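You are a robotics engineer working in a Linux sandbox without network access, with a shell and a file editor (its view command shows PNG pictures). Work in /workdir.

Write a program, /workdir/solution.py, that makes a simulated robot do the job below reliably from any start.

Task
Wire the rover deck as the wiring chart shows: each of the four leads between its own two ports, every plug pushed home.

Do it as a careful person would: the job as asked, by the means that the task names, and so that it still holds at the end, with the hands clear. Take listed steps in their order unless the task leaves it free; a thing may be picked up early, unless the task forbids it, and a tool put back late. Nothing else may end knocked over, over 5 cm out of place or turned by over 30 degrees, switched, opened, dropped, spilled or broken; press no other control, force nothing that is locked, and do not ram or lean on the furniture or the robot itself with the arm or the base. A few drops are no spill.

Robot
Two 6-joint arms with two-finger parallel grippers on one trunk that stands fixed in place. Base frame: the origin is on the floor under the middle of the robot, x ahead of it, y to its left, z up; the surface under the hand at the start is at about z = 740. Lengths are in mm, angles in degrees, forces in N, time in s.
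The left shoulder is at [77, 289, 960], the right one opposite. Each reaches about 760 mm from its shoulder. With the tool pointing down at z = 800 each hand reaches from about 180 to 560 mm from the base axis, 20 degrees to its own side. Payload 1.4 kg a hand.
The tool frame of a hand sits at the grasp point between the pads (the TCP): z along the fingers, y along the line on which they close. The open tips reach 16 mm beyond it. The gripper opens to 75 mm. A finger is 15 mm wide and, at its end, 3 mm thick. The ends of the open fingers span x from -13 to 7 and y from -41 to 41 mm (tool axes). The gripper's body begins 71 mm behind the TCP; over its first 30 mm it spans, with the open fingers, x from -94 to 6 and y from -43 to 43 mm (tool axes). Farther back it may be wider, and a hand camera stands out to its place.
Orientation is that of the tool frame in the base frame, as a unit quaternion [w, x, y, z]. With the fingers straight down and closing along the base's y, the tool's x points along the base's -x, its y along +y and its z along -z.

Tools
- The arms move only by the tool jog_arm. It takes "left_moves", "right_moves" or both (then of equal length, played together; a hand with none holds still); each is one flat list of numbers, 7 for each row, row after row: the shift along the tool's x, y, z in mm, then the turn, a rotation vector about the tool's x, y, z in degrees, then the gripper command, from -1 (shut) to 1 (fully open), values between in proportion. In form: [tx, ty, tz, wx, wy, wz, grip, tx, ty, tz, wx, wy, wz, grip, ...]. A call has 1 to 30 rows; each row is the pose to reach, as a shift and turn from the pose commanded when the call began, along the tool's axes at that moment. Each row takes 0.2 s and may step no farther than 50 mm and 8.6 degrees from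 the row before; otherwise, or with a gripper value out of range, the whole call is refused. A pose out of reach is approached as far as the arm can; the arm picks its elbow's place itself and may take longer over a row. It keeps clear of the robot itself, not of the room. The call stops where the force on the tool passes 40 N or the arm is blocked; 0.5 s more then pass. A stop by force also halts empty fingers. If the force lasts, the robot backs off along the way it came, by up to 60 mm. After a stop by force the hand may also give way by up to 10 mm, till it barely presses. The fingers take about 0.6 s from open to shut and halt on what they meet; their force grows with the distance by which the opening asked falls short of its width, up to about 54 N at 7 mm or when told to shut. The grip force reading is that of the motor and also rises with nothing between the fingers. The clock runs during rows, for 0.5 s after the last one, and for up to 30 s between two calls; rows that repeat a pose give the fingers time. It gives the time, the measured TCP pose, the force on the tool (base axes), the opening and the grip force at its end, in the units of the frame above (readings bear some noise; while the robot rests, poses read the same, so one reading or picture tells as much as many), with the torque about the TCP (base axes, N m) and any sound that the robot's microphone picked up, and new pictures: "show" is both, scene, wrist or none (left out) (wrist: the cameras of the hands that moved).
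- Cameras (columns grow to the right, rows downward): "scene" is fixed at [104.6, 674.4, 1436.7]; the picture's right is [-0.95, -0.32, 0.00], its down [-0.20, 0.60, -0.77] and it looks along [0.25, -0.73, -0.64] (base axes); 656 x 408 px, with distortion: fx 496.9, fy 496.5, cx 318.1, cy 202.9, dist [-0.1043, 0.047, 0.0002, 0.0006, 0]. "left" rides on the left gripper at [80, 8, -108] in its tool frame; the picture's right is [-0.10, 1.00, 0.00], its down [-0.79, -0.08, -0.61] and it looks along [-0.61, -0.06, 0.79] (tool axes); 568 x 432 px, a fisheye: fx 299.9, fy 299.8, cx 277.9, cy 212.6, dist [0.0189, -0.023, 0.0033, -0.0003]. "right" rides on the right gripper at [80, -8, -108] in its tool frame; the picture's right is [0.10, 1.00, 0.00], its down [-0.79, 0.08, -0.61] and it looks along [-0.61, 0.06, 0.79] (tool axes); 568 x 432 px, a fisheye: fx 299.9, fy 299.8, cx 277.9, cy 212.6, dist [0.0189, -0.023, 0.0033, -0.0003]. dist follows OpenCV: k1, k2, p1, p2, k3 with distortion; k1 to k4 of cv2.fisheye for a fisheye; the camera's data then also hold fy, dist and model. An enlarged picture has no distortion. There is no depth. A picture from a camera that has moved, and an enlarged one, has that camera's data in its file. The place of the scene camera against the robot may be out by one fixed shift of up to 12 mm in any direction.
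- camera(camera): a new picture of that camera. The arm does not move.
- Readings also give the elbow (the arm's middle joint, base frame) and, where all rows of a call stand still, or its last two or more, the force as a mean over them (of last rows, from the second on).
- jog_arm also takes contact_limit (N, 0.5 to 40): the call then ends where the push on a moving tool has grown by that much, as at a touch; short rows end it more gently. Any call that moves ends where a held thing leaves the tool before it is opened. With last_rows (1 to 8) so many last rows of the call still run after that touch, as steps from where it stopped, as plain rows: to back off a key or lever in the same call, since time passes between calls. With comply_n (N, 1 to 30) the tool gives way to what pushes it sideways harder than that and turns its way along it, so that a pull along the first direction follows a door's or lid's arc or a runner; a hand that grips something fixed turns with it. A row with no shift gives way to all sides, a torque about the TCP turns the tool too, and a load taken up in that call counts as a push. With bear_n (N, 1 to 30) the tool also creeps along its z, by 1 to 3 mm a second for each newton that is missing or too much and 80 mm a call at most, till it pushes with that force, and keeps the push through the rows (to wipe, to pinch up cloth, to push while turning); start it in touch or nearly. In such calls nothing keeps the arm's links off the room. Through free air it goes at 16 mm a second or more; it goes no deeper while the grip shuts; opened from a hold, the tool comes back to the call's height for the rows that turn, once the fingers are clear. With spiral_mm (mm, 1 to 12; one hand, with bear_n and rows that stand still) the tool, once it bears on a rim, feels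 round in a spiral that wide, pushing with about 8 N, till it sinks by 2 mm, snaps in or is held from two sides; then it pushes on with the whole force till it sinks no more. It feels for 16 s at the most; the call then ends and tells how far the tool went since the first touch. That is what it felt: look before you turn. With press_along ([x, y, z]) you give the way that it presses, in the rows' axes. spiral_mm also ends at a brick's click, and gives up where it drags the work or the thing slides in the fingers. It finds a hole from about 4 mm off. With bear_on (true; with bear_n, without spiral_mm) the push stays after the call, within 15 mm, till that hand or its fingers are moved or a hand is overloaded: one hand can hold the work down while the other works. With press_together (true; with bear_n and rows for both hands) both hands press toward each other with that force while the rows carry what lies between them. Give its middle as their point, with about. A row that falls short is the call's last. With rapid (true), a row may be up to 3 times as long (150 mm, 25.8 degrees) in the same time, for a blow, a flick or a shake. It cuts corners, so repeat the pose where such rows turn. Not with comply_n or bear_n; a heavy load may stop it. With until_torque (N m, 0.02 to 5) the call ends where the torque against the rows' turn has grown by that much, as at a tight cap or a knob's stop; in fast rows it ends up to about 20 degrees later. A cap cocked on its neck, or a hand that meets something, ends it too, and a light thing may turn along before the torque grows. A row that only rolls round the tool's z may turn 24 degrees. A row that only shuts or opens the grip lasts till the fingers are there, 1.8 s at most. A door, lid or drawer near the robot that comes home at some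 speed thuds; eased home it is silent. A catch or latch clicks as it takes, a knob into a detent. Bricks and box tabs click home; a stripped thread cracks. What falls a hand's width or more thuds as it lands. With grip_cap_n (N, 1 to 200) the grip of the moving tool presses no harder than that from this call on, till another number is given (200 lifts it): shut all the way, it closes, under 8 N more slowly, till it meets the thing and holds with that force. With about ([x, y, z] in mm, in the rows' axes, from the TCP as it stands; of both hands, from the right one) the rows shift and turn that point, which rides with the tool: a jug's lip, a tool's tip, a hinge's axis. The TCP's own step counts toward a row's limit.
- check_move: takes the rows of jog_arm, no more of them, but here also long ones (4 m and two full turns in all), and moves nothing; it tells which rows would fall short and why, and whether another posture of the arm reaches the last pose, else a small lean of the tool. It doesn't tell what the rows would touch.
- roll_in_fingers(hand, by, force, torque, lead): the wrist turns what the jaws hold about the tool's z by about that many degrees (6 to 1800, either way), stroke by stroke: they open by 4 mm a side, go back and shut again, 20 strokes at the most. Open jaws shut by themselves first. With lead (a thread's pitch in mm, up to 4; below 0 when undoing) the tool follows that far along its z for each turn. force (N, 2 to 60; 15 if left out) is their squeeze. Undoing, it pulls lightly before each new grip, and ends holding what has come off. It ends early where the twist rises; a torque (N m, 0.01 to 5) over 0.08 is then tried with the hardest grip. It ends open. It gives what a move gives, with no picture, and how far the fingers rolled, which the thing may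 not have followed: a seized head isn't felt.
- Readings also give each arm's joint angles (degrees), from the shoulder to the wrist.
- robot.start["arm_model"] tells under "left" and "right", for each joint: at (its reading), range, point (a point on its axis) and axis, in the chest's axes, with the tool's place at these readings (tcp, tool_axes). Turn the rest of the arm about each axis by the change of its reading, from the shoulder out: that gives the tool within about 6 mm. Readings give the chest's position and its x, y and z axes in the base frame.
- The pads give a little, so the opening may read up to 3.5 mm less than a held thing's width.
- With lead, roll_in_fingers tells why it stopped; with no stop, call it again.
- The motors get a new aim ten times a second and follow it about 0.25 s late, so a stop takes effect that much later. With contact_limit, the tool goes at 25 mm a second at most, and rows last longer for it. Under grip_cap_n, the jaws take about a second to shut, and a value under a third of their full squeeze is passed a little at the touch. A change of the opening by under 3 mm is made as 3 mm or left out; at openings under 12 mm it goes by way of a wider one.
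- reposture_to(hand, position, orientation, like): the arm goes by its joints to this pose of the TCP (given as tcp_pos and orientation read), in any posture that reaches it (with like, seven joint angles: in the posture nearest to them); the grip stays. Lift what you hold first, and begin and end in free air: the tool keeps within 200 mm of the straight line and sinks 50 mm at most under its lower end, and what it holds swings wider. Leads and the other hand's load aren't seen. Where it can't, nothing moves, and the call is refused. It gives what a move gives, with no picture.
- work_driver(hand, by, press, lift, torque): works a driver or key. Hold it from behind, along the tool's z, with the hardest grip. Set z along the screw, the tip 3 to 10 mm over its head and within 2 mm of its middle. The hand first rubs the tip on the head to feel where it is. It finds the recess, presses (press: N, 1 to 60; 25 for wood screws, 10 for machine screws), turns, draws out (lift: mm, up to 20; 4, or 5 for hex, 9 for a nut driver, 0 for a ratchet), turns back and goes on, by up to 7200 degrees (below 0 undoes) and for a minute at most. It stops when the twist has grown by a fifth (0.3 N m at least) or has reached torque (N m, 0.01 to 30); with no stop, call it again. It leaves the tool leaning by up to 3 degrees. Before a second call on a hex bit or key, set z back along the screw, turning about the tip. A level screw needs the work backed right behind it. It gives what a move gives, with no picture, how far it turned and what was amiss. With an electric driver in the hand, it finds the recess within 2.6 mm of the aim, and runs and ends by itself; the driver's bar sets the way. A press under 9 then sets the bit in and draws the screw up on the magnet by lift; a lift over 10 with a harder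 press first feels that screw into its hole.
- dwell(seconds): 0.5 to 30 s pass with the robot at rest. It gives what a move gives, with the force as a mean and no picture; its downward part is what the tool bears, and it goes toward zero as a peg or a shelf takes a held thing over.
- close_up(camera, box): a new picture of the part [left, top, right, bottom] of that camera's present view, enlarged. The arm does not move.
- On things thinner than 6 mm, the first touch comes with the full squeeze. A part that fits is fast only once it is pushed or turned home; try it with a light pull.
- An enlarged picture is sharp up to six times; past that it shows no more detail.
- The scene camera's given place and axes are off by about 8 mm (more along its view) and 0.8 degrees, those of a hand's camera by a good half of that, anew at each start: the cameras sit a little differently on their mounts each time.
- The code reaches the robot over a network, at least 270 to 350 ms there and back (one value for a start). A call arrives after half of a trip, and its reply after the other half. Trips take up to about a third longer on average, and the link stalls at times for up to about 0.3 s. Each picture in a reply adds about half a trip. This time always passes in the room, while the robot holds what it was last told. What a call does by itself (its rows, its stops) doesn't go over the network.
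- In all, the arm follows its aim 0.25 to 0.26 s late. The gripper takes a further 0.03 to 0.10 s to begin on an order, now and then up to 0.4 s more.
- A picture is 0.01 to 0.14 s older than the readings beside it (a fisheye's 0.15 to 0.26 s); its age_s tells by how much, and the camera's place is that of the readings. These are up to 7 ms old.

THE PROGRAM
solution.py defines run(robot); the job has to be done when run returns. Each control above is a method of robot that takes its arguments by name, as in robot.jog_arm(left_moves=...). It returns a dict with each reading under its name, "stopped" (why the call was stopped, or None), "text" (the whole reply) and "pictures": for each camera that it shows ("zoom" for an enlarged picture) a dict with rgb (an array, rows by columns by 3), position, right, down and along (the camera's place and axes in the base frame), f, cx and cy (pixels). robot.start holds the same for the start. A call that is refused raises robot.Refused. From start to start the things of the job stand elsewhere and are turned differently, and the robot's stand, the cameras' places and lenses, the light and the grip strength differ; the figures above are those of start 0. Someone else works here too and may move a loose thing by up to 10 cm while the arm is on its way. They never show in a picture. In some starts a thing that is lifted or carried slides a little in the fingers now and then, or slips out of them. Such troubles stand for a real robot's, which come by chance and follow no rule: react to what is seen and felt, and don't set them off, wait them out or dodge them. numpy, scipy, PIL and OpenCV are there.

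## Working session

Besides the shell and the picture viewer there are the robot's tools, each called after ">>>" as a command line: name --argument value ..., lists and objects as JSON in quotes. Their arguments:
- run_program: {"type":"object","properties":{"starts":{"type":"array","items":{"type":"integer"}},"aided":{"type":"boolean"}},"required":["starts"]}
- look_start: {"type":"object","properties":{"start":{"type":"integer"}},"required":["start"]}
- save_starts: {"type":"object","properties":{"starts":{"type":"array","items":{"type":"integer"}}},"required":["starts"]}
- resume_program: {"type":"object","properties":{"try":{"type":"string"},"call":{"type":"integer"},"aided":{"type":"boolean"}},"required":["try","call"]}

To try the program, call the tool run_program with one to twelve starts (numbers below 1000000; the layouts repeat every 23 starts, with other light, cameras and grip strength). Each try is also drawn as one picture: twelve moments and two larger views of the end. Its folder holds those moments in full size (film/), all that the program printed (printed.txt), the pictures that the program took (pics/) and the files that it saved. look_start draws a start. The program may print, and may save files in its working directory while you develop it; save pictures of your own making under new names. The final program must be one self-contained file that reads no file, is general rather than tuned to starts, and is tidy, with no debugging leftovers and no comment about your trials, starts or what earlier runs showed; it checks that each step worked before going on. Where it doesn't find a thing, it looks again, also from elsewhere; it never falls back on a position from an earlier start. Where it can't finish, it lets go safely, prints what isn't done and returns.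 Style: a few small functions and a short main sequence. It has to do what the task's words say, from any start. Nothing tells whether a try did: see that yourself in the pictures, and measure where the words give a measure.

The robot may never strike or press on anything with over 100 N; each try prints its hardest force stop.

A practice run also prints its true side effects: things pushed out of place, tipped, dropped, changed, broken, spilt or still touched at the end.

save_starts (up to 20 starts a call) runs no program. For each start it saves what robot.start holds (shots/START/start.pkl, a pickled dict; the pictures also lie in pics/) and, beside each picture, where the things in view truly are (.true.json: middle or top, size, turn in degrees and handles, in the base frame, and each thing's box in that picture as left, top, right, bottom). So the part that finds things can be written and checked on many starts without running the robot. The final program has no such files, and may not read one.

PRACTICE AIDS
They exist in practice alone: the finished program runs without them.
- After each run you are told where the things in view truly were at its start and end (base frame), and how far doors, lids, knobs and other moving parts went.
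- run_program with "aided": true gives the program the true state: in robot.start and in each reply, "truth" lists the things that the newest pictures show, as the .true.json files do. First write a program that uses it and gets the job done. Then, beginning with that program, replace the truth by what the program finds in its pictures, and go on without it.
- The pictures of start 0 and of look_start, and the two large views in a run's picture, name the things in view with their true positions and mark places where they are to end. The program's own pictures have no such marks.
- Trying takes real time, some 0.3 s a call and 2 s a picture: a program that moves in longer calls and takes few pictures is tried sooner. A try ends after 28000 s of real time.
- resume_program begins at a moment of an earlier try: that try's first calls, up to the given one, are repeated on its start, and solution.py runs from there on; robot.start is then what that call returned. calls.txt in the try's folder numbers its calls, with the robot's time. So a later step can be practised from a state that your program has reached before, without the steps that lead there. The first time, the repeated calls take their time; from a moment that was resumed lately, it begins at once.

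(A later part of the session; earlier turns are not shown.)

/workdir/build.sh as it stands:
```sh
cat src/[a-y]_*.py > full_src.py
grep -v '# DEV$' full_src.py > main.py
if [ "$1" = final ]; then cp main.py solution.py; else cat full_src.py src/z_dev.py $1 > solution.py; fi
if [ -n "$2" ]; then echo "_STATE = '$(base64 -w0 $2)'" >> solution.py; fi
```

>>> run_program --starts '[232,344,409,307,341,330,412,314,357,424,404,368]' --aided false

```text
start 232: the program ran to its end; ended at 706 s after 332 calls; force stops 1, the hardest at 40 N; side effects: none; picture: runs/053_start232/film.png
truly, at the start (base frame, mm): red deck lead middle [265.0, 289.0, 743.0]; red plug middle [258.0, 177.0, 746.0], turned -172.0 degrees; red plug middle [303.0, 184.0, 746.0], turned -172.0 degrees; blue deck lead middle [459.0, 196.0, 743.0]; blue plug middle [382.0, 115.0, 746.0], turned 149.0 degrees; blue plug middle [421.0, 91.0, 746.0], turned 149.0 degrees; green deck lead middle [426.0, -199.0, 743.0]; green plug middle [369.0, -101.0, 746.0], turned 19.0 degrees; green plug middle [412.0, -86.0, 746.0], turned 19.0 degrees; yellow deck lead middle [281.0, -131.0, 743.0]; yellow plug middle [279.0, -8.0, 747.0], turned -10.0 degrees; yellow plug middle [324.0, -16.0, 747.0], turned -10.0 degrees
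truly, at the end (base frame, mm): red deck lead middle [365.0, 231.0, 759.0]; red plug middle [466.0, 150.0, 776.0], turned -90.0 degrees; red plug middle [466.0, 312.0, 776.0], turned -90.0 degrees; blue deck lead middle [439.0, 176.0, 754.0]; blue plug middle [466.0, 70.0, 777.0], turned -90.0 degrees; blue plug middle [466.0, 225.0, 776.0], turned -90.0 degrees; green deck lead middle [364.0, -49.0, 757.0]; green plug middle [468.0, 30.0, 776.0], turned -90.0 degrees; green plug middle [468.0, -122.0, 776.0], turned -90.0 degrees; yellow deck lead middle [358.0, -110.0, 758.0]; yellow plug middle [468.0, -10.0, 776.0], turned -90.0 degrees; yellow plug middle [468.0, -210.0, 776.0], turned -91.0 degrees; gps receiver middle [410.0, 570.0, 748.0], turned -90.0 degrees; teal mailer right inner wall middle [373.0, 667.0, 741.0], turned to 0.0 degrees (shut 90.0, open 0.0); teal mailer right wall top middle [373.0, 699.0, 741.0], turned to 0.0 degrees (shut 90.0, open 0.0)
truly, parts that move: teal mailer right inner wall turns from 90 (shut) to 0 (open) degrees: 0 at the start, 0 to 0 on the way, 0 at the end; teal mailer right wall top turns from 90 (shut) to 0 (open) degrees: 0 at the start, 0 to 0 on the way, 0 at the end; teal mailer right front ear turns from 90 (shut) to 0 (open) degrees: -0 at the start, -0 to -0 on the way, -0 at the end; teal mailer right outer wall turns from 90 (shut) to 0 (open) degrees: -0 at the start, -0 to -0 on the way, -0 at the end

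start 344: the program ran to its end; ended at 775 s after 369 calls; force stops 0; side effects: none; picture: runs/053_start344/film.png
truly, at the start (base frame, mm): red deck lead middle [417.0, 136.0, 743.0]; red plug middle [367.0, 38.0, 746.0], turned 163.0 degrees; red plug middle [410.0, 24.0, 746.0], turned 163.0 degrees; blue deck lead middle [459.0, 285.0, 743.0]; blue plug middle [466.0, 174.0, 746.0], turned -164.0 degrees; blue plug middle [510.0, 187.0, 746.0], turned -164.0 degrees; green deck lead middle [463.0, -169.0, 743.0]; green plug middle [427.0, -61.0, 746.0], turned 7.0 degrees; green plug middle [472.0, -55.0, 746.0], turned 7.0 degrees; yellow deck lead middle [289.0, -174.0, 742.0]; yellow plug middle [330.0, -57.0, 747.0], turned -30.0 degrees; yellow plug middle [369.0, -81.0, 747.0], turned -30.0 degrees
truly, at the end (base frame, mm): red deck lead middle [415.0, 179.0, 759.0]; red plug middle [516.0, 100.0, 776.0], turned -90.0 degrees; red plug middle [516.0, 262.0, 776.0], turned -90.0 degrees; blue deck lead middle [427.0, 97.0, 760.0]; blue plug middle [516.0, 175.0, 776.0], turned -89.0 degrees; blue plug middle [516.0, 20.0, 776.0], turned -90.0 degrees; green deck lead middle [414.0, -95.0, 759.0]; green plug middle [518.0, -20.0, 776.0], turned -90.0 degrees; green plug middle [518.0, -172.0, 776.0], turned -90.0 degrees; yellow deck lead middle [408.0, -160.0, 758.0]; yellow plug middle [518.0, -60.0, 776.0], turned -90.0 degrees; yellow plug middle [518.0, -260.0, 776.0], turned -91.0 degrees; gps receiver middle [460.0, 520.0, 748.0], turned -90.0 degrees; teal mailer right inner wall middle [424.0, 617.0, 741.0], turned to 0.0 degrees (shut 90.0, open 0.0); teal mailer right wall top middle [424.0, 649.0, 741.0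], turned to 0.0 degrees (shut 90.0, open 0.0); teal mailer right front ear middle [341.0, 691.0, 741.0], turned to -0.0 degrees (shut 90.0, open 0.0)
truly, parts that move: teal mailer right inner wall turns from 90 (shut) to 0 (open) degrees: 0 at the start, 0 to 0 on the way, 0 at the end; teal mailer right wall top turns from 90 (shut) to 0 (open) degrees: 0 at the start, 0 to 0 on the way, 0 at the end; teal mailer right front ear turns from 90 (shut) to 0 (open) degrees: -0 at the start, -0 to -0 on the way, -0 at the end; teal mailer right outer wall turns from 90 (shut) to 0 (open) degrees: -0 at the start, -0 to -0 on the way, -0 at the end
Trying again: the fingers did not close on the blue plug alone

start 409: the program ran to its end; ended at 792 s after 351 calls; force stops 0; side effects: none; picture: runs/053_start409/film.png
truly, at the start (base frame, mm): red deck lead middle [312.0, 280.0, 743.0]; red plug middle [319.0, 169.0, 746.0], turned -165.0 degrees; red plug middle [363.0, 181.0, 746.0], turned -165.0 degrees; blue deck lead middle [493.0, 203.0, 743.0]; blue plug middle [417.0, 121.0, 746.0], turned 149.0 degrees; blue plug middle [457.0, 97.0, 746.0], turned 149.0 degrees; green deck lead middle [530.0, -104.0, 743.0]; green plug middle [458.0, -16.0, 746.0], turned 28.0 degrees; green plug middle [499.0, 5.0, 746.0], turned 28.0 degrees; yellow deck lead middle [267.0, -114.0, 740.0]; yellow plug middle [311.0, 1.0, 747.0], turned -32.0 degrees; yellow plug middle [350.0, -23.0, 747.0], turned -32.0 degrees
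truly, at the end (base frame, mm): red deck lead middle [413.0, 228.0, 770.0]; red plug middle [516.0, 150.0, 776.0], turned -90.0 degrees; red plug middle [516.0, 312.0, 776.0], turned -89.0 degrees; blue deck lead middle [417.0, 159.0, 769.0]; blue plug middle [516.0, 70.0, 776.0], turned 90.0 degrees; blue plug middle [516.0, 225.0, 776.0], turned -90.0 degrees; green deck lead middle [427.0, -45.0, 759.0]; green plug middle [518.0, -122.0, 776.0], turned -91.0 degrees; green plug middle [518.0, 30.0, 776.0], turned -90.0 degrees; yellow deck lead middle [408.0, -111.0, 757.0]; yellow plug middle [518.0, -10.0, 776.0], turned -90.0 degrees; yellow plug middle [518.0, -210.0, 776.0], turned -91.0 degrees; gps receiver middle [460.0, 570.0, 748.0], turned -90.0 degrees; teal mailer right inner wall middle [424.0, 667.0, 741.0], turned to 0.0 degrees (shut 90.0, open 0.0); teal mailer right wall top middle [424.0, 699.0, 741.0], turned to 0.0 degrees (shut 90.0, open 0.0)
truly, parts that move: teal mailer right inner wall turns from 90 (shut) to 0 (open) degrees: 0 at the start, 0 to 0 on the way, 0 at the end; teal mailer right wall top turns from 90 (shut) to 0 (open) degrees: 0 at the start, 0 to 0 on the way, 0 at the end

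start 307: the program ran to its end; ended at 718 s after 335 calls; force stops 0; side effects: none; picture: runs/053_start307/film.png
truly, at the start (base frame, mm): red deck lead middle [273.0, 211.0, 743.0]; red plug middle [278.0, 99.0, 746.0], turned -166.0 degrees; red plug middle [322.0, 111.0, 746.0], turned -166.0 degrees; blue deck lead middle [437.0, 126.0, 743.0]; blue plug middle [367.0, 39.0, 746.0], turned 153.0 degrees; blue plug middle [408.0, 19.0, 746.0], turned 153.0 degrees; green deck lead middle [438.0, -325.0, 743.0]; green plug middle [391.0, -221.0, 746.0], turned 13.0 degrees; green plug middle [436.0, -211.0, 746.0], turned 13.0 degrees; yellow deck lead middle [348.0, -153.0, 743.0]; yellow plug middle [293.0, -51.0, 747.0], turned 30.0 degrees; yellow plug middle [333.0, -28.0, 747.0], turned 30.0 degrees; wiring chart middle [741.0, -127.0, 873.0], turned -88.0 degrees
truly, at the end (base frame, mm): red deck lead middle [365.0, 130.0, 759.0]; red plug middle [466.0, 50.0, 776.0], turned -89.0 degrees; red plug middle [466.0, 212.0, 776.0], turned -89.0 degrees; blue deck lead middle [364.0, 47.0, 758.0]; blue plug middle [466.0, -30.0, 776.0], turned -90.0 degrees; blue plug middle [466.0, 125.0, 776.0], turned -90.0 degrees; green deck lead middle [365.0, -150.0, 757.0]; green plug middle [468.0, -70.0, 776.0], turned -90.0 degrees; green plug middle [468.0, -222.0, 776.0], turned -90.0 degrees; yellow deck lead middle [359.0, -202.0, 758.0]; yellow plug middle [468.0, -110.0, 776.0], turned -90.0 degrees; yellow plug middle [468.0, -310.0, 776.0], turned -91.0 degrees; gps receiver middle [410.0, 470.0, 748.0], turned -90.0 degrees; teal mailer right inner wall middle [374.0, 567.0, 741.0], turned to 0.0 degrees (shut 90.0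, open 0.0); teal mailer right wall top middle [374.0, 599.0, 741.0], turned to 0.0 degrees (shut 90.0, open 0.0); teal mailer right front ear middle [291.0, 641.0, 741.0], turned to -0.0 degrees (shut 90.0, open 0.0)
truly, parts that move: teal mailer right inner wall turns from 90 (shut) to 0 (open) degrees: 0 at the start, 0 to 0 on the way, 0 at the end; teal mailer right wall top turns from 90 (shut) to 0 (open) degrees: 0 at the start, 0 to 0 on the way, 0 at the end; teal mailer right front ear turns from 90 (shut) to 0 (open) degrees: -0 at the start, -0 to -0 on the way, -0 at the end; teal mailer right outer wall turns from 90 (shut) to 0 (open) degrees: -0 at the start, -0 to -0 on the way, -0 at the end

start 341: the program ran to its end; ended at 993 s after 456 calls; force stops 0; side effects: none; picture: runs/053_start341/film.png
truly, at the start (base frame, mm): red deck lead middle [304.0, 281.0, 743.0]; red plug middle [338.0, 174.0, 746.0], turned -150.0 degrees; red plug middle [378.0, 197.0, 746.0], turned -150.0 degrees; blue deck lead middle [478.0, 204.0, 743.0]; blue plug middle [431.0, 103.0, 746.0], turned 167.0 degrees; blue plug middle [476.0, 93.0, 746.0], turned 167.0 degrees; green deck lead middle [442.0, -152.0, 744.0]; green plug middle [473.0, -43.0, 746.0], turned -27.0 degrees; green plug middle [513.0, -63.0, 746.0], turned -28.0 degrees; yellow deck lead middle [382.0, -186.0, 744.0]; yellow plug middle [312.0, -80.0, 747.0], turned 24.0 degrees; yellow plug middle [357.0, -71.0, 747.0], turned 26.0 degrees
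truly, at the end (base frame, mm): red deck lead middle [414.0, 181.0, 759.0]; red plug middle [516.0, 100.0, 776.0], turned -89.0 degrees; red plug middle [516.0, 262.0, 776.0], turned -89.0 degrees; blue deck lead middle [414.0, 97.0, 758.0]; blue plug middle [516.0, 20.0, 776.0], turned -91.0 degrees; blue plug middle [516.0, 175.0, 776.0], turned -89.0 degrees; green deck lead middle [440.0, -124.0, 765.0]; green plug middle [518.0, -20.0, 776.0], turned 91.0 degrees; green plug middle [519.0, -172.0, 776.0], turned 90.0 degrees; yellow deck lead middle [414.0, -148.0, 761.0]; yellow plug middle [518.0, -60.0, 775.0], turned -90.0 degrees; yellow plug middle [518.0, -259.0, 776.0], turned -92.0 degrees; gps receiver middle [460.0, 520.0, 748.0], turned -90.0 degrees; teal mailer right inner wall middle [423.0, 617.0, 741.0], turned to 0.0 degrees (shut 90.0, open 0.0); teal mailer right wall top middle [423.0, 649.0, 741.0], turned to 0.0 degrees (shut 90.0, open 0.0); teal mailer right front ear middle [341.0, 691.0, 741.0], turned to -0.0 degrees (shut 90.0, open 0.0)
truly, parts that move: teal mailer right inner wall turns from 90 (shut) to 0 (open) degrees: 0 at the start, 0 to 0 on the way, 0 at the end; teal mailer right wall top turns from 90 (shut) to 0 (open) degrees: 0 at the start, 0 to 0 on the way, 0 at the end; teal mailer right front ear turns from 90 (shut) to 0 (open) degrees: -0 at the start, -0 to -0 on the way, -0 at the end
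Trying again: the green plug sits badly in the fingers
Trying again: the right arm halted: stopped in row 7 (right hand): the held thing left the tool; the commanded pose is now the measured one
Trying again: the red plug sits badly in the fingers

start 330: the program ran to its end; ended at 693 s after 333 calls; force stops 0; side effects: none; picture: runs/053_start330/film.png
truly, at the start (base frame, mm): red deck lead middle [273.0, 211.0, 743.0]; red plug middle [278.0, 99.0, 746.0], turned -166.0 degrees; red plug middle [322.0, 111.0, 746.0], turned -166.0 degrees; blue deck lead middle [437.0, 126.0, 743.0]; blue plug middle [367.0, 40.0, 746.0], turned 153.0 degrees; blue plug middle [408.0, 19.0, 746.0], turned 153.0 degrees; green deck lead middle [438.0, -325.0, 743.0]; green plug middle [391.0, -221.0, 746.0], turned 13.0 degrees; green plug middle [436.0, -211.0, 746.0], turned 13.0 degrees; yellow deck lead middle [348.0, -153.0, 743.0]; yellow plug middle [293.0, -51.0, 747.0], turned 30.0 degrees; yellow plug middle [333.0, -28.0, 747.0], turned 30.0 degrees
truly, at the end (base frame, mm): red deck lead middle [365.0, 132.0, 759.0]; red plug middle [466.0, 50.0, 776.0], turned -90.0 degrees; red plug middle [466.0, 212.0, 776.0], turned -90.0 degrees; blue deck lead middle [364.0, 47.0, 758.0]; blue plug middle [466.0, -30.0, 776.0], turned -90.0 degrees; blue plug middle [466.0, 125.0, 776.0], turned -89.0 degrees; green deck lead middle [365.0, -150.0, 757.0]; green plug middle [468.0, -70.0, 776.0], turned -90.0 degrees; green plug middle [469.0, -222.0, 776.0], turned -90.0 degrees; yellow deck lead middle [359.0, -201.0, 758.0]; yellow plug middle [468.0, -110.0, 775.0], turned -90.0 degrees; yellow plug middle [468.0, -309.0, 776.0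], turned -91.0 degrees; gps receiver middle [410.0, 470.0, 748.0], turned -90.0 degrees; teal mailer right inner wall middle [373.0, 567.0, 741.0], turned to 0.0 degrees (shut 90.0, open 0.0); teal mailer right wall top middle [373.0, 599.0, 741.0], turned to 0.0 degrees (shut 90.0, open 0.0); teal mailer right front ear middle [291.0, 641.0, 741.0], turned to -0.0 degrees (shut 90.0, open 0.0)
truly, parts that move: teal mailer right inner wall turns from 90 (shut) to 0 (open) degrees: 0 at the start, 0 to 0 on the way, 0 at the end; teal mailer right wall top turns from 90 (shut) to 0 (open) degrees: 0 at the start, 0 to 0 on the way, 0 at the end; teal mailer right front ear turns from 90 (shut) to 0 (open) degrees: -0 at the start, -0 to -0 on the way, -0 at the end; teal mailer right outer wall turns from 90 (shut) to 0 (open) degrees: -0 at the start, -0 to -0 on the way, -0 at the end

start 412: the program ran to its end; ended at 708 s after 323 calls; force stops 0; side effects: none; picture: runs/053_start412/film.png
truly, at the start (base frame, mm): red deck lead middle [396.0, 159.0, 743.0]; red plug middle [337.0, 64.0, 746.0], turned 160.0 degrees; red plug middle [380.0, 48.0, 746.0], turned 160.0 degrees; blue deck lead middle [483.0, 121.0, 743.0]; blue plug middle [453.0, 13.0, 746.0], turned 176.0 degrees; blue plug middle [499.0, 10.0, 746.0], turned 176.0 degrees; green deck lead middle [440.0, -247.0, 743.0]; green plug middle [448.0, -134.0, 746.0], turned -16.0 degrees; green plug middle [492.0, -146.0, 746.0], turned -16.0 degrees; yellow deck lead middle [326.0, -173.0, 743.0]; yellow plug middle [328.0, -50.0, 747.0], turned -12.0 degrees; yellow plug middle [373.0, -59.0, 747.0], turned -12.0 degrees
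truly, at the end (base frame, mm): red deck lead middle [415.0, 182.0, 759.0]; red plug middle [516.0, 100.0, 776.0], turned -90.0 degrees; red plug middle [516.0, 262.0, 776.0], turned -90.0 degrees; blue deck lead middle [414.0, 98.0, 758.0]; blue plug middle [516.0, 20.0, 776.0], turned -91.0 degrees; blue plug middle [516.0, 175.0, 776.0], turned -90.0 degrees; green deck lead middle [414.0, -98.0, 758.0]; green plug middle [518.0, -20.0, 776.0], turned -90.0 degrees; green plug middle [518.0, -172.0, 776.0], turned -90.0 degrees; yellow deck lead middle [408.0, -160.0, 758.0]; yellow plug middle [518.0, -60.0, 776.0], turned -90.0 degrees; yellow plug middle [518.0, -260.0, 776.0], turned -91.0 degrees; gps receiver middle [460.0, 520.0, 748.0], turned -90.0 degrees; teal mailer right inner wall middle [423.0, 617.0, 741.0], turned to 0.0 degrees (shut 90.0, open 0.0); teal mailer right wall top middle [423.0, 649.0, 741.0], turned to 0.0 degrees (shut 90.0, open 0.0); teal mailer right front ear middle [341.0, 691.0, 741.0], turned to -0.0 degrees (shut 90.0, open 0.0)
truly, parts that move: teal mailer right inner wall turns from 90 (shut) to 0 (open) degrees: 0 at the start, 0 to 0 on the way, 0 at the end; teal mailer right wall top turns from 90 (shut) to 0 (open) degrees: 0 at the start, 0 to 0 on the way, 0 at the end; teal mailer right front ear turns from 90 (shut) to 0 (open) degrees: -0 at the start, -0 to -0 on the way, -0 at the end

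start 314: the program ran to its end; ended at 762 s after 352 calls; force stops 0; side effects: none; picture: runs/053_start314/film.png
truly, at the start (base frame, mm): red deck lead middle [438.0, 107.0, 743.0]; red plug middle [414.0, 14.0, 746.0], turned 154.0 degrees; red plug middle [456.0, -6.0, 746.0], turned 154.0 degrees; blue deck lead middle [498.0, 201.0, 743.0]; blue plug middle [458.0, 97.0, 746.0], turned 171.0 degrees; blue plug middle [503.0, 89.0, 746.0], turned 171.0 degrees; green deck lead middle [480.0, -203.0, 743.0]; green plug middle [421.0, -105.0, 746.0], turned 19.0 degrees; green plug middle [465.0, -90.0, 746.0], turned 19.0 degrees; yellow deck lead middle [374.0, -173.0, 743.0]; yellow plug middle [315.0, -65.0, 747.0], turned 18.0 degrees; yellow plug middle [359.0, -51.0, 747.0], turned 18.0 degrees
truly, at the end (base frame, mm): red deck lead middle [421.0, 165.0, 759.0]; red plug middle [516.0, 100.0, 776.0], turned -90.0 degrees; red plug middle [516.0, 262.0, 776.0], turned -89.0 degrees; blue deck lead middle [416.0, 106.0, 760.0]; blue plug middle [516.0, 20.0, 776.0], turned -91.0 degrees; blue plug middle [516.0, 174.0, 776.0], turned -88.0 degrees; green deck lead middle [414.0, -98.0, 758.0]; green plug middle [518.0, -20.0, 776.0], turned -91.0 degrees; green plug middle [518.0, -172.0, 776.0], turned -90.0 degrees; yellow deck lead middle [408.0, -159.0, 758.0]; yellow plug middle [518.0, -60.0, 776.0], turned -90.0 degrees; yellow plug middle [518.0, -260.0, 776.0], turned -92.0 degrees; gps receiver middle [460.0, 520.0, 748.0], turned -90.0 degrees; teal mailer right inner wall middle [424.0, 617.0, 741.0], turned to 0.0 degrees (shut 90.0, open 0.0); teal mailer right wall top middle [424.0, 649.0, 741.0],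 turned to 0.0 degrees (shut 90.0, open 0.0); teal mailer right front ear middle [341.0, 691.0, 741.0], turned to -0.0 degrees (shut 90.0, open 0.0)
truly, parts that move: teal mailer right inner wall turns from 90 (shut) to 0 (open) degrees: 0 at the start, 0 to 0 on the way, 0 at the end; teal mailer right wall top turns from 90 (shut) to 0 (open) degrees: 0 at the start, 0 to 0 on the way, 0 at the end; teal mailer right front ear turns from 90 (shut) to 0 (open) degrees: -0 at the start, -0 to -0 on the way, -0 at the end

start 357: the program ran to its end; ended at 786 s after 369 calls; force stops 1, the hardest at 40 N; side effects: none; picture: runs/053_start357/film.png
truly, at the start (base frame, mm): red deck lead middle [252.0, 186.0, 743.0]; red plug middle [282.0, 79.0, 746.0], turned -153.0 degrees; red plug middle [323.0, 100.0, 746.0], turned -153.0 degrees; blue deck lead middle [421.0, 228.0, 743.0]; blue plug middle [413.0, 116.0, 746.0], turned -172.0 degrees; blue plug middle [459.0, 123.0, 746.0], turned -172.0 degrees; green deck lead middle [399.0, -297.0, 743.0]; green plug middle [403.0, -183.0, 746.0], turned -14.0 degrees; green plug middle [448.0, -194.0, 746.0], turned -14.0 degrees; yellow deck lead middle [315.0, -236.0, 743.0]; yellow plug middle [275.0, -119.0, 747.0], turned 8.0 degrees; yellow plug middle [321.0, -113.0, 747.0], turned 8.0 degrees; gps receiver middle [410.0, 470.0, 748.0], turned -90.0 degrees
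truly, at the end (base frame, mm): red deck lead middle [365.0, 130.0, 759.0]; red plug middle [466.0, 50.0, 776.0], turned -88.0 degrees; red plug middle [466.0, 212.0, 776.0], turned -89.0 degrees; blue deck lead middle [364.0, 48.0, 758.0]; blue plug middle [466.0, -30.0, 776.0], turned -91.0 degrees; blue plug middle [466.0, 125.0, 776.0], turned -89.0 degrees; green deck lead middle [364.0, -147.0, 758.0]; green plug middle [468.0, -70.0, 776.0], turned -90.0 degrees; green plug middle [469.0, -222.0, 776.0], turned -90.0 degrees; yellow deck lead middle [358.0, -210.0, 758.0]; yellow plug middle [468.0, -110.0, 776.0], turned -90.0 degrees; yellow plug middle [468.0, -310.0, 776.0], turned -91.0 degrees; gps receiver middle [410.0, 470.0, 748.0], turned -90.0 degrees; teal mailer right inner wall middle [373.0, 567.0, 741.0], turned to 0.0 degrees (shut 90.0, open 0.0); teal mailer right wall top middle [373.0, 599.0, 741.0], turned to 0.0 degrees (shut 90.0, open 0.0); teal mailer right front ear middle [291.0, 641.0, 741.0], turned to -0.0 degrees (shut 90.0, open 0.0)
truly, parts that move: teal mailer right inner wall turns from 90 (shut) to 0 (open) degrees: 0 at the start, 0 to 0 on the way, 0 at the end; teal mailer right wall top turns from 90 (shut) to 0 (open) degrees: 0 at the start, 0 to 0 on the way, 0 at the end; teal mailer right front ear turns from 90 (shut) to 0 (open) degrees: -0 at the start, -0 to -0 on the way, -0 at the end; teal mailer right outer wall turns from 90 (shut) to 0 (open) degrees: -0 at the start, -0 to -0 on the way, -0 at the end; teal mailer right back ear turns from 90 (shut) to 0 (open) degrees: 0 at the start, 0 to 0 on the way, 0 at the end
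Trying again: the left arm halted: stopped in row 1 (left hand): the force on the tool passed its limit at 40 N (the readings are from after the stop); the commanded pose is now the measured one

start 424: the program ran to its end; ended at 797 s after 368 calls; force stops 0; side effects: none; picture: runs/053_start424/film.png
truly, at the start (base frame, mm): red deck lead middle [359.0, 195.0, 743.0]; red plug middle [306.0, 97.0, 746.0], turned 163.0 degrees; red plug middle [350.0, 84.0, 746.0], turned 163.0 degrees; blue deck lead middle [440.0, 148.0, 743.0]; blue plug middle [438.0, 37.0, 746.0], turned -169.0 degrees; blue plug middle [483.0, 46.0, 746.0], turned -169.0 degrees; green deck lead middle [440.0, -289.0, 743.0]; green plug middle [455.0, -174.0, 746.0], turned -18.0 degrees; green plug middle [498.0, -192.0, 746.0], turned -22.0 degrees; yellow deck lead middle [400.0, -189.0, 743.0]; yellow plug middle [414.0, -68.0, 747.0], turned -15.0 degrees; yellow plug middle [458.0, -81.0, 747.0], turned -18.0 degrees
truly, at the end (base frame, mm): red deck lead middle [415.0, 131.0, 759.0]; red plug middle [516.0, 50.0, 776.0], turned -90.0 degrees; red plug middle [516.0, 212.0, 776.0], turned -90.0 degrees; blue deck lead middle [414.0, 48.0, 758.0]; blue plug middle [516.0, -30.0, 776.0], turned -90.0 degrees; blue plug middle [516.0, 125.0, 776.0], turned -90.0 degrees; green deck lead middle [428.0, -146.0, 763.0]; green plug middle [518.0, -222.0, 776.0], turned -91.0 degrees; green plug middle [518.0, -70.0, 776.0], turned -89.0 degrees; yellow deck lead middle [408.0, -206.0, 757.0]; yellow plug middle [518.0, -110.0, 776.0], turned -90.0 degrees; yellow plug middle [518.0, -310.0, 776.0], turned -91.0 degrees; gps receiver middle [460.0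, 470.0, 748.0], turned -90.0 degrees; teal mailer right inner wall middle [424.0, 567.0, 741.0], turned to 0.0 degrees (shut 90.0, open 0.0); teal mailer right wall top middle [424.0, 599.0, 741.0], turned to 0.0 degrees (shut 90.0, open 0.0); teal mailer right front ear middle [341.0, 641.0, 741.0], turned to -0.0 degrees (shut 90.0, open 0.0)
truly, parts that move: teal mailer right inner wall turns from 90 (shut) to 0 (open) degrees: 0 at the start, 0 to 0 on the way, 0 at the end; teal mailer right wall top turns from 90 (shut) to 0 (open) degrees: 0 at the start, 0 to 0 on the way, 0 at the end; teal mailer right front ear turns from 90 (shut) to 0 (open) degrees: -0 at the start, -0 to -0 on the way, -0 at the end; teal mailer right outer wall turns from 90 (shut) to 0 (open) degrees: -0 at the start, -0 to -0 on the way, -0 at the end
Trying again: the green plug sits badly in the fingers

start 404: the program ran to its end; ended at 845 s after 394 calls; force stops 1, the hardest at 40 N; side effects: none; picture: runs/053_start404/film.png
truly, at the start (base frame, mm): red deck lead middle [356.0, 208.0, 744.0]; red plug middle [286.0, 121.0, 746.0], turned 156.0 degrees; red plug middle [329.0, 100.0, 746.0], turned 154.0 degrees; blue deck lead middle [380.0, 237.0, 746.0]; blue plug middle [414.0, 131.0, 746.0], turned -150.0 degrees; blue plug middle [453.0, 154.0, 746.0], turned -150.0 degrees; green deck lead middle [434.0, -225.0, 743.0]; green plug middle [417.0, -112.0, 746.0], turned -3.0 degrees; green plug middle [463.0, -115.0, 746.0], turned -3.0 degrees; yellow deck lead middle [339.0, -211.0, 743.0]; yellow plug middle [264.0, -113.0, 747.0], turned 27.0 degrees; yellow plug middle [305.0, -93.0, 747.0], turned 27.0 degrees
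truly, at the end (base frame, mm): red deck lead middle [394.0, 234.0, 765.0]; red plug middle [466.0, 150.0, 776.0], turned -89.0 degrees; red plug middle [466.0, 312.0, 776.0], turned -90.0 degrees; blue deck lead middle [404.0, 180.0, 767.0]; blue plug middle [466.0, 70.0, 776.0], turned 90.0 degrees; blue plug middle [466.0, 225.0, 776.0], turned 90.0 degrees; green deck lead middle [363.0, -45.0, 759.0]; green plug middle [468.0, 30.0, 776.0], turned -90.0 degrees; green plug middle [468.0, -122.0, 776.0], turned -91.0 degrees; yellow deck lead middle [358.0, -110.0, 758.0]; yellow plug middle [468.0, -10.0, 776.0], turned -90.0 degrees; yellow plug middle [468.0, -210.0, 776.0], turned -91.0 degrees; gps receiver middle [410.0, 570.0, 748.0], turned -90.0 degrees; teal mailer right inner wall middle [374.0, 667.0, 741.0], turned to 0.0 degrees (shut 90.0, open 0.0); teal mailer right wall top middle [374.0, 699.0, 741.0], turned to 0.0 degrees (shut 90.0, open 0.0); teal mailer right front ear middle [291.0, 741.0, 741.0], turned to -0.0 degrees (shut 90.0, open 0.0)
truly, parts that move: teal mailer right inner wall turns from 90 (shut) to 0 (open) degrees: 0 at the start, 0 to 0 on the way, 0 at the end; teal mailer right wall top turns from 90 (shut) to 0 (open) degrees: 0 at the start, 0 to 0 on the way, 0 at the end; teal mailer right front ear turns from 90 (shut) to 0 (open) degrees: -0 at the start, -0 to -0 on the way, -0 at the end; teal mailer right outer wall turns from 90 (shut) to 0 (open) degrees: -0 at the start, -0 to -0 on the way, -0 at the end

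start 368: the program ran to its end; ended at 678 s after 335 calls; force stops 0; side effects: none; picture: runs/053_start368/film.png
truly, at the start (base frame, mm): red deck lead middle [283.0, 155.0, 743.0]; red plug middle [250.0, 48.0, 746.0], turned 175.0 degrees; red plug middle [296.0, 44.0, 746.0], turned 175.0 degrees; blue deck lead middle [380.0, 186.0, 743.0]; blue plug middle [393.0, 76.0, 746.0], turned -161.0 degrees; blue plug middle [436.0, 90.0, 746.0], turned -161.0 degrees; green deck lead middle [422.0, -109.0, 743.0]; green plug middle [403.0, 4.0, 746.0], turned -2.0 degrees; green plug middle [449.0, 2.0, 746.0], turned -2.0 degrees; yellow deck lead middle [237.0, -233.0, 742.0]; yellow plug middle [270.0, -115.0, 747.0], turned -26.0 degrees; yellow plug middle [311.0, -135.0, 747.0], turned -26.0 degrees
truly, at the end (base frame, mm): red deck lead middle [365.0, 181.0, 759.0]; red plug middle [466.0, 100.0, 776.0], turned -90.0 degrees; red plug middle [466.0, 262.0, 776.0], turned -90.0 degrees; blue deck lead middle [364.0, 98.0, 758.0]; blue plug middle [466.0, 20.0, 776.0], turned -90.0 degrees; blue plug middle [466.0, 175.0, 776.0], turned -90.0 degrees; green deck lead middle [363.0, -95.0, 759.0]; green plug middle [468.0, -20.0, 776.0], turned -90.0 degrees; green plug middle [468.0, -172.0, 776.0], turned -90.0 degrees; yellow deck lead middle [358.0, -160.0, 758.0]; yellow plug middle [468.0, -60.0, 776.0], turned -90.0 degrees; yellow plug middle [468.0, -260.0, 776.0], turned -91.0 degrees; gps receiver middle [410.0, 520.0, 748.0], turned -90.0 degrees; teal mailer right inner wall middle [374.0, 617.0, 741.0], turned to 0.0 degrees (shut 90.0, open 0.0); teal mailer right wall top middle [374.0, 649.0, 741.0],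 turned to 0.0 degrees (shut 90.0, open 0.0); teal mailer right front ear middle [291.0, 691.0, 741.0], turned to -0.0 degrees (shut 90.0, open 0.0)
truly, parts that move: teal mailer right inner wall turns from 90 (shut) to 0 (open) degrees: 0 at the start, 0 to 0 on the way, 0 at the end; teal mailer right wall top turns from 90 (shut) to 0 (open) degrees: 0 at the start, 0 to 0 on the way, 0 at the end; teal mailer right front ear turns from 90 (shut) to 0 (open) degrees: -0 at the start, -0 to -0 on the way, -0 at the end; teal mailer right outer wall turns from 90 (shut) to 0 (open) degrees: -0 at the start, -0 to -0 on the way, -0 at the end
```

```bash
cd /workdir; for r in 409 404 341 357; do echo == $r; python3 jb.py 053_start$r | cut -c1-230; done; echo; for d in runs/053_*; do echo "$d snaps: $(grep -c 'heard:.*snap' $d/log.txt) pops: $(grep -c 'heard:.*pop' $d/log.txt) other: $(grep -o "heard: [^']*" $d/log.txt | grep -v 'heard: snap$' | sort | uniq -c | tr '\n' ' ')"; done
```

```text
== 409
38 cp0 @47 r BATTE [-163 116 r0 h-75] l b21 o31 (0 147 0) w12.0 |-13.7SS =>-0.2(1.0)
70 cp1 @80 y SCANN [-175 -61 r0 h59] r b21 o34 (0 147 0) w15.0 |-18.8 |-3.9SS =>-0.0(1.0)
106 cp2 @116 b CAMER [-81 32 r0 h-121] l b21 o35 (-30 139 10) w16.2 |-13.8 |-4.4SS =>-0.1(1.0)
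141 cp3 @151 g over [-37 -32 r-2 h118] r b19 o23 (0 179 -16) ->[-146 -11 r0 h75] w11.3
162 cp4 =>none =>none @177 g DRIVE [-85 -34 r1 h48] r b21 o30 (0 147 0) w11.1 |-19.8 |-6.1SS =>-0.1(1.0)
201 cp5 @210 b USB B [-150 72 r0 h-122] l b21 o35 (-15 146 5) w16.2 |-15.9 |-5.1SS =>0.3(1.0)
234 cp6 @243 g SERIA [-146 -28 r0 h92] r b21 o30 (0 147 0) w11.1 |-21.8SS =>-0.1(1.0)
267 cp7 @276 y NET A [-217 -35 r0 h85] r b21 o34 (0 147 0) w15.1 |-19.8SS =>-0.1(1.0)
298 cp8 @307 r 12 V [-211 103 r0 h-88] l b21 o31 (0 147 0) w12.5 |-14.7SS =>0.0(1.0)
331 cp9 =>-0.1(1.0) =>-0.1(1.0) =>-0.2(1.0) =>0.0(1.0) =>0.4(1.0) =>-0.0(1.0) =>-0.2(1.0) =>-0.4(1.0)
== 404
38 cp0 @47 r BATTE [-154 33 r1 h-117] l b21 o31 (0 147 0) w12.0 |-12.8SS =>-0.3(1.0)
71 cp1 @81 y SCANN [-179 -130 r0 h117] r b21 o34 (0 147 0) w15.1 |-17.8SS =>0.1(1.0)
106 cp2 cand cand cand @139 b over [-33 87 r37 h-76] l b9 o28 (7 155 42) c16 ->[-86 86 r44 h-69] w15.6
149 cp3 =>none =>none @165 b CAMER [-17 96 r-1 h-62] l b21 o27 (4 142 12) w16.1 |-14.5 |-5.9SS =>-0.1(1.0)
189 cp4 !no hand gets at the green plug @203 g SERIA [-62 -150 r-2 h87] r b21 o30 (0 147 0) w10.9 |-21.1 |-4.8 |-2.6SS =>-0.1(1.0)
233 cp5 =>-0.2(1.0) =>none @246 g DRIVE [-20 -141 r-1 h-20] r b21 o30 (0 147 0) w11.2 |-19.5 |-6.6 |-5.7SS =>0.1(1.0)
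272 cp6 @282 b USB B [-145 100 r3 h-118] l b21 o35 (0 147 0) w16.1 |-15.5SS =>0.3(1.0)
305 cp7 @314 y NET A [-217 -151 r0 h100] r b21 o34 (0 147 0) w15.1 |-21.8 |-5.5SS =>0.0(1.0)
339 cp8 @348 r 12 V [-201 60 r0 h-124] l b21 o31 (0 147 0) w12.2 |-15.3 |-6.2SS =>0.1(1.0)
374 cp9 =>-0.1(1.0) =>-0.0(1.0) =>0.1(1.0) =>-0.2(1.0) =>0.3(1.0) =>-0.1(1.0) =>-0.2(1.0) =>-0.1(1.0)
== 341
40 cp0 @49 r BATTE [-145 183 r0 h-60] l b21 o31 (0 147 0) w12.2 |-13.8 |-5.4SS =>-0.5(1.0)
74 cp1 @84 y SCANN [-181 -59 r0 h117] r b21 o34 (0 147 0) w15.4 |-18.7SS =>-0.4(0.9)
109 cp2 @119 b CAMER [-58 75 r1 h-103] l b21 o35 (-15 141 5) w16.3 |-13.9 |-4.7 |-4.6SS =>-0.2(1.0)
147 cp3 @158 g DRIVE [-21 -128 r2 h43] r b21 o30 (0 142 0) w10.9 |-19.8 |-4.1SS =>-0.0(1.0)
182 cp4 @191 b USB B [-95 90 r0 h-52] l b21 o35 (0 147 0) w16.0 |-16.0 |-5.7SS =>0.2(1.0)
214 cp5 @223 g SERIA [-138 -102 r-4 h114] r b21 o30 (0 147 0) w10.9 |-19.5 =>none !green plug sits badly in the fingers
244 cp6 =>none =>-0.2(1.0) @256 g SERIA [-128 -59 r-12 h76] r b21 o30 (0 147 0) w11.2 =>none !right arm halted: stopped in row 7 (right hand):
270 cp7 =>none =>-0.1(1.0) @282 g SERIA [-104 -46 r-18 h64] r b21 o30 (-7 146 -23) w11.2 |-21.0 |-5.1SS =>-0.1(1.0)
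306 cp8 @317 y NET A [-191 38 r0 h94] r b21 o34 (0 147 0) w15.0 |-17.8SS =>-0.2(1.0)
338 cp9 @347 r 12 V [-189 156 r0 h-86] l b21 o31 (0 147 0) w12.2 |-15.1 |-8.6 |-14.2 |-8.5 |-14.4 |-8.3 |-7.2 |-7.3 |-7.4 |-8.0 =>none !red plug sits badly in the fingers
399 cp10 =>-0.5(1.0) =>none @411 r 12 V [-149 181 r0 h-76] l b21 o31 (0 147 0) w12.2 |-14.6SS =>-0.1(1.0)
435 cp11 =>-0.2(1.0) =>-0.1(1.0) =>-0.2(1.0) =>-0.0(1.0) =>0.1(1.0) =>-0.1(1.0) =>-0.4(1.0) =>-0.6(1.0)
== 357
42 cp0 @51 r BATTE [-153 136 r0 h-63] l b21 o31 (0 147 0) w12.0 |-13.7SS =>-0.1(1.0)
74 cp1 @84 y SCANN [-160 -49 r0 h99] r b21 o34 (0 147 0) w15.1 |-20.6 |-3.3SS =>0.1(1.0)
111 cp2 @121 b over [-20 157 r0 h-82] l b19 o28 (7 155 42) ->[-86 86 r0 h-75] !left arm halted: stopped in row 1 (left hand): t
130 cp3 =>none =>none !no hand gets at the blue plug @150 b USB B [-65 150 r1 h-82] l b21 o35 (0 147 0) w16.1 |-15.3 |-5.3SS =>0.0(1.0)
175 cp4 =>none =>-0.0(1.0) @192 b CAMER [-18 127 r0 h18] l b21 o35 (0 142 0) w16.1 |-16.4 |-4.9SS =>0.1(1.0)
215 cp5 @225 g DRIVE [-29 -129 r-1 h76] r b21 o30 (-4 147 -13) w11.3 |-21.4 |-4.5SS =>0.1(1.0)
249 cp6 @257 g SERIA [-56 -105 r1 h28] r b21 o30 (0 147 0) w11.0 |-21.4 |-6.4 |-4.8SS =>-0.3(1.0)
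283 cp7 @291 y NET A [-209 -59 r0 h89] r b21 o34 (0 147 0) w15.4 |-20.6 |-4.8SS =>-0.1(1.0)
315 cp8 @325 r 12 V [-196 112 r0 h-83] l b21 o31 (0 147 0) w12.0 |-15.0 |-6.4SS =>-0.1(1.0)
349 cp9 =>-0.1(1.0) =>0.0(1.0) =>-0.1(1.0) =>-0.3(1.0) =>-0.1(1.0) =>0.1(1.0) =>-0.0(1.0) =>-0.3(1.0)

runs/053_start232 snaps: 8 pops: 0 other: 
runs/053_start307 snaps: 8 pops: 0 other: 
runs/053_start314 snaps: 8 pops: 0 other: 
runs/053_start330 snaps: 8 pops: 0 other: 
runs/053_start341 snaps: 8 pops: 0 other: 
runs/053_start344 snaps: 8 pops: 0 other: 
runs/053_start357 snaps: 8 pops: 0 other: 
runs/053_start368 snaps: 8 pops: 0 other: 
runs/053_start404 snaps: 8 pops: 0 other: 
runs/053_start409 snaps: 8 pops: 0 other: 
runs/053_start412 snaps: 8 pops: 0 other: 
runs/053_start424 snaps: 8 pops: 0 other: 
```

```bash
cd /workdir && cp -r src old_src_053 && sh build.sh final && python3 -m py_compile solution.py && cp solution.py final_054.py; grep -n "open(\|pickle\|log(\|DEV\|truth\|start [0-9]" solution.py; awk 'length>120' solution.py | wc -l; wc -l solution.py; md5sum solution.py; tail -16 solution.py
```

```text
0
1354 solution.py
784716f8e4e20d580dcadfa9f63fd9d6  solution.py
def run(robot):
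    arms, wired, tried = [Arm(robot, side) for side in ("left", "right")], {}, []
    try:
        for arm in arms:
            park(arm)
        for arm in arms:
            get_bearings(arm)
        wire_all(arms, wired, tried)
    except Trouble as trouble:
        print("Giving up:", trouble)
    for arm in arms:
        with suppress(Trouble):
            park(arm)
    for port in COLOURS:
        if port not in wired or port in not_home(wired, tried):
            print(f"Not done: no {COLOURS[port]} plug is home in {port}.")
```

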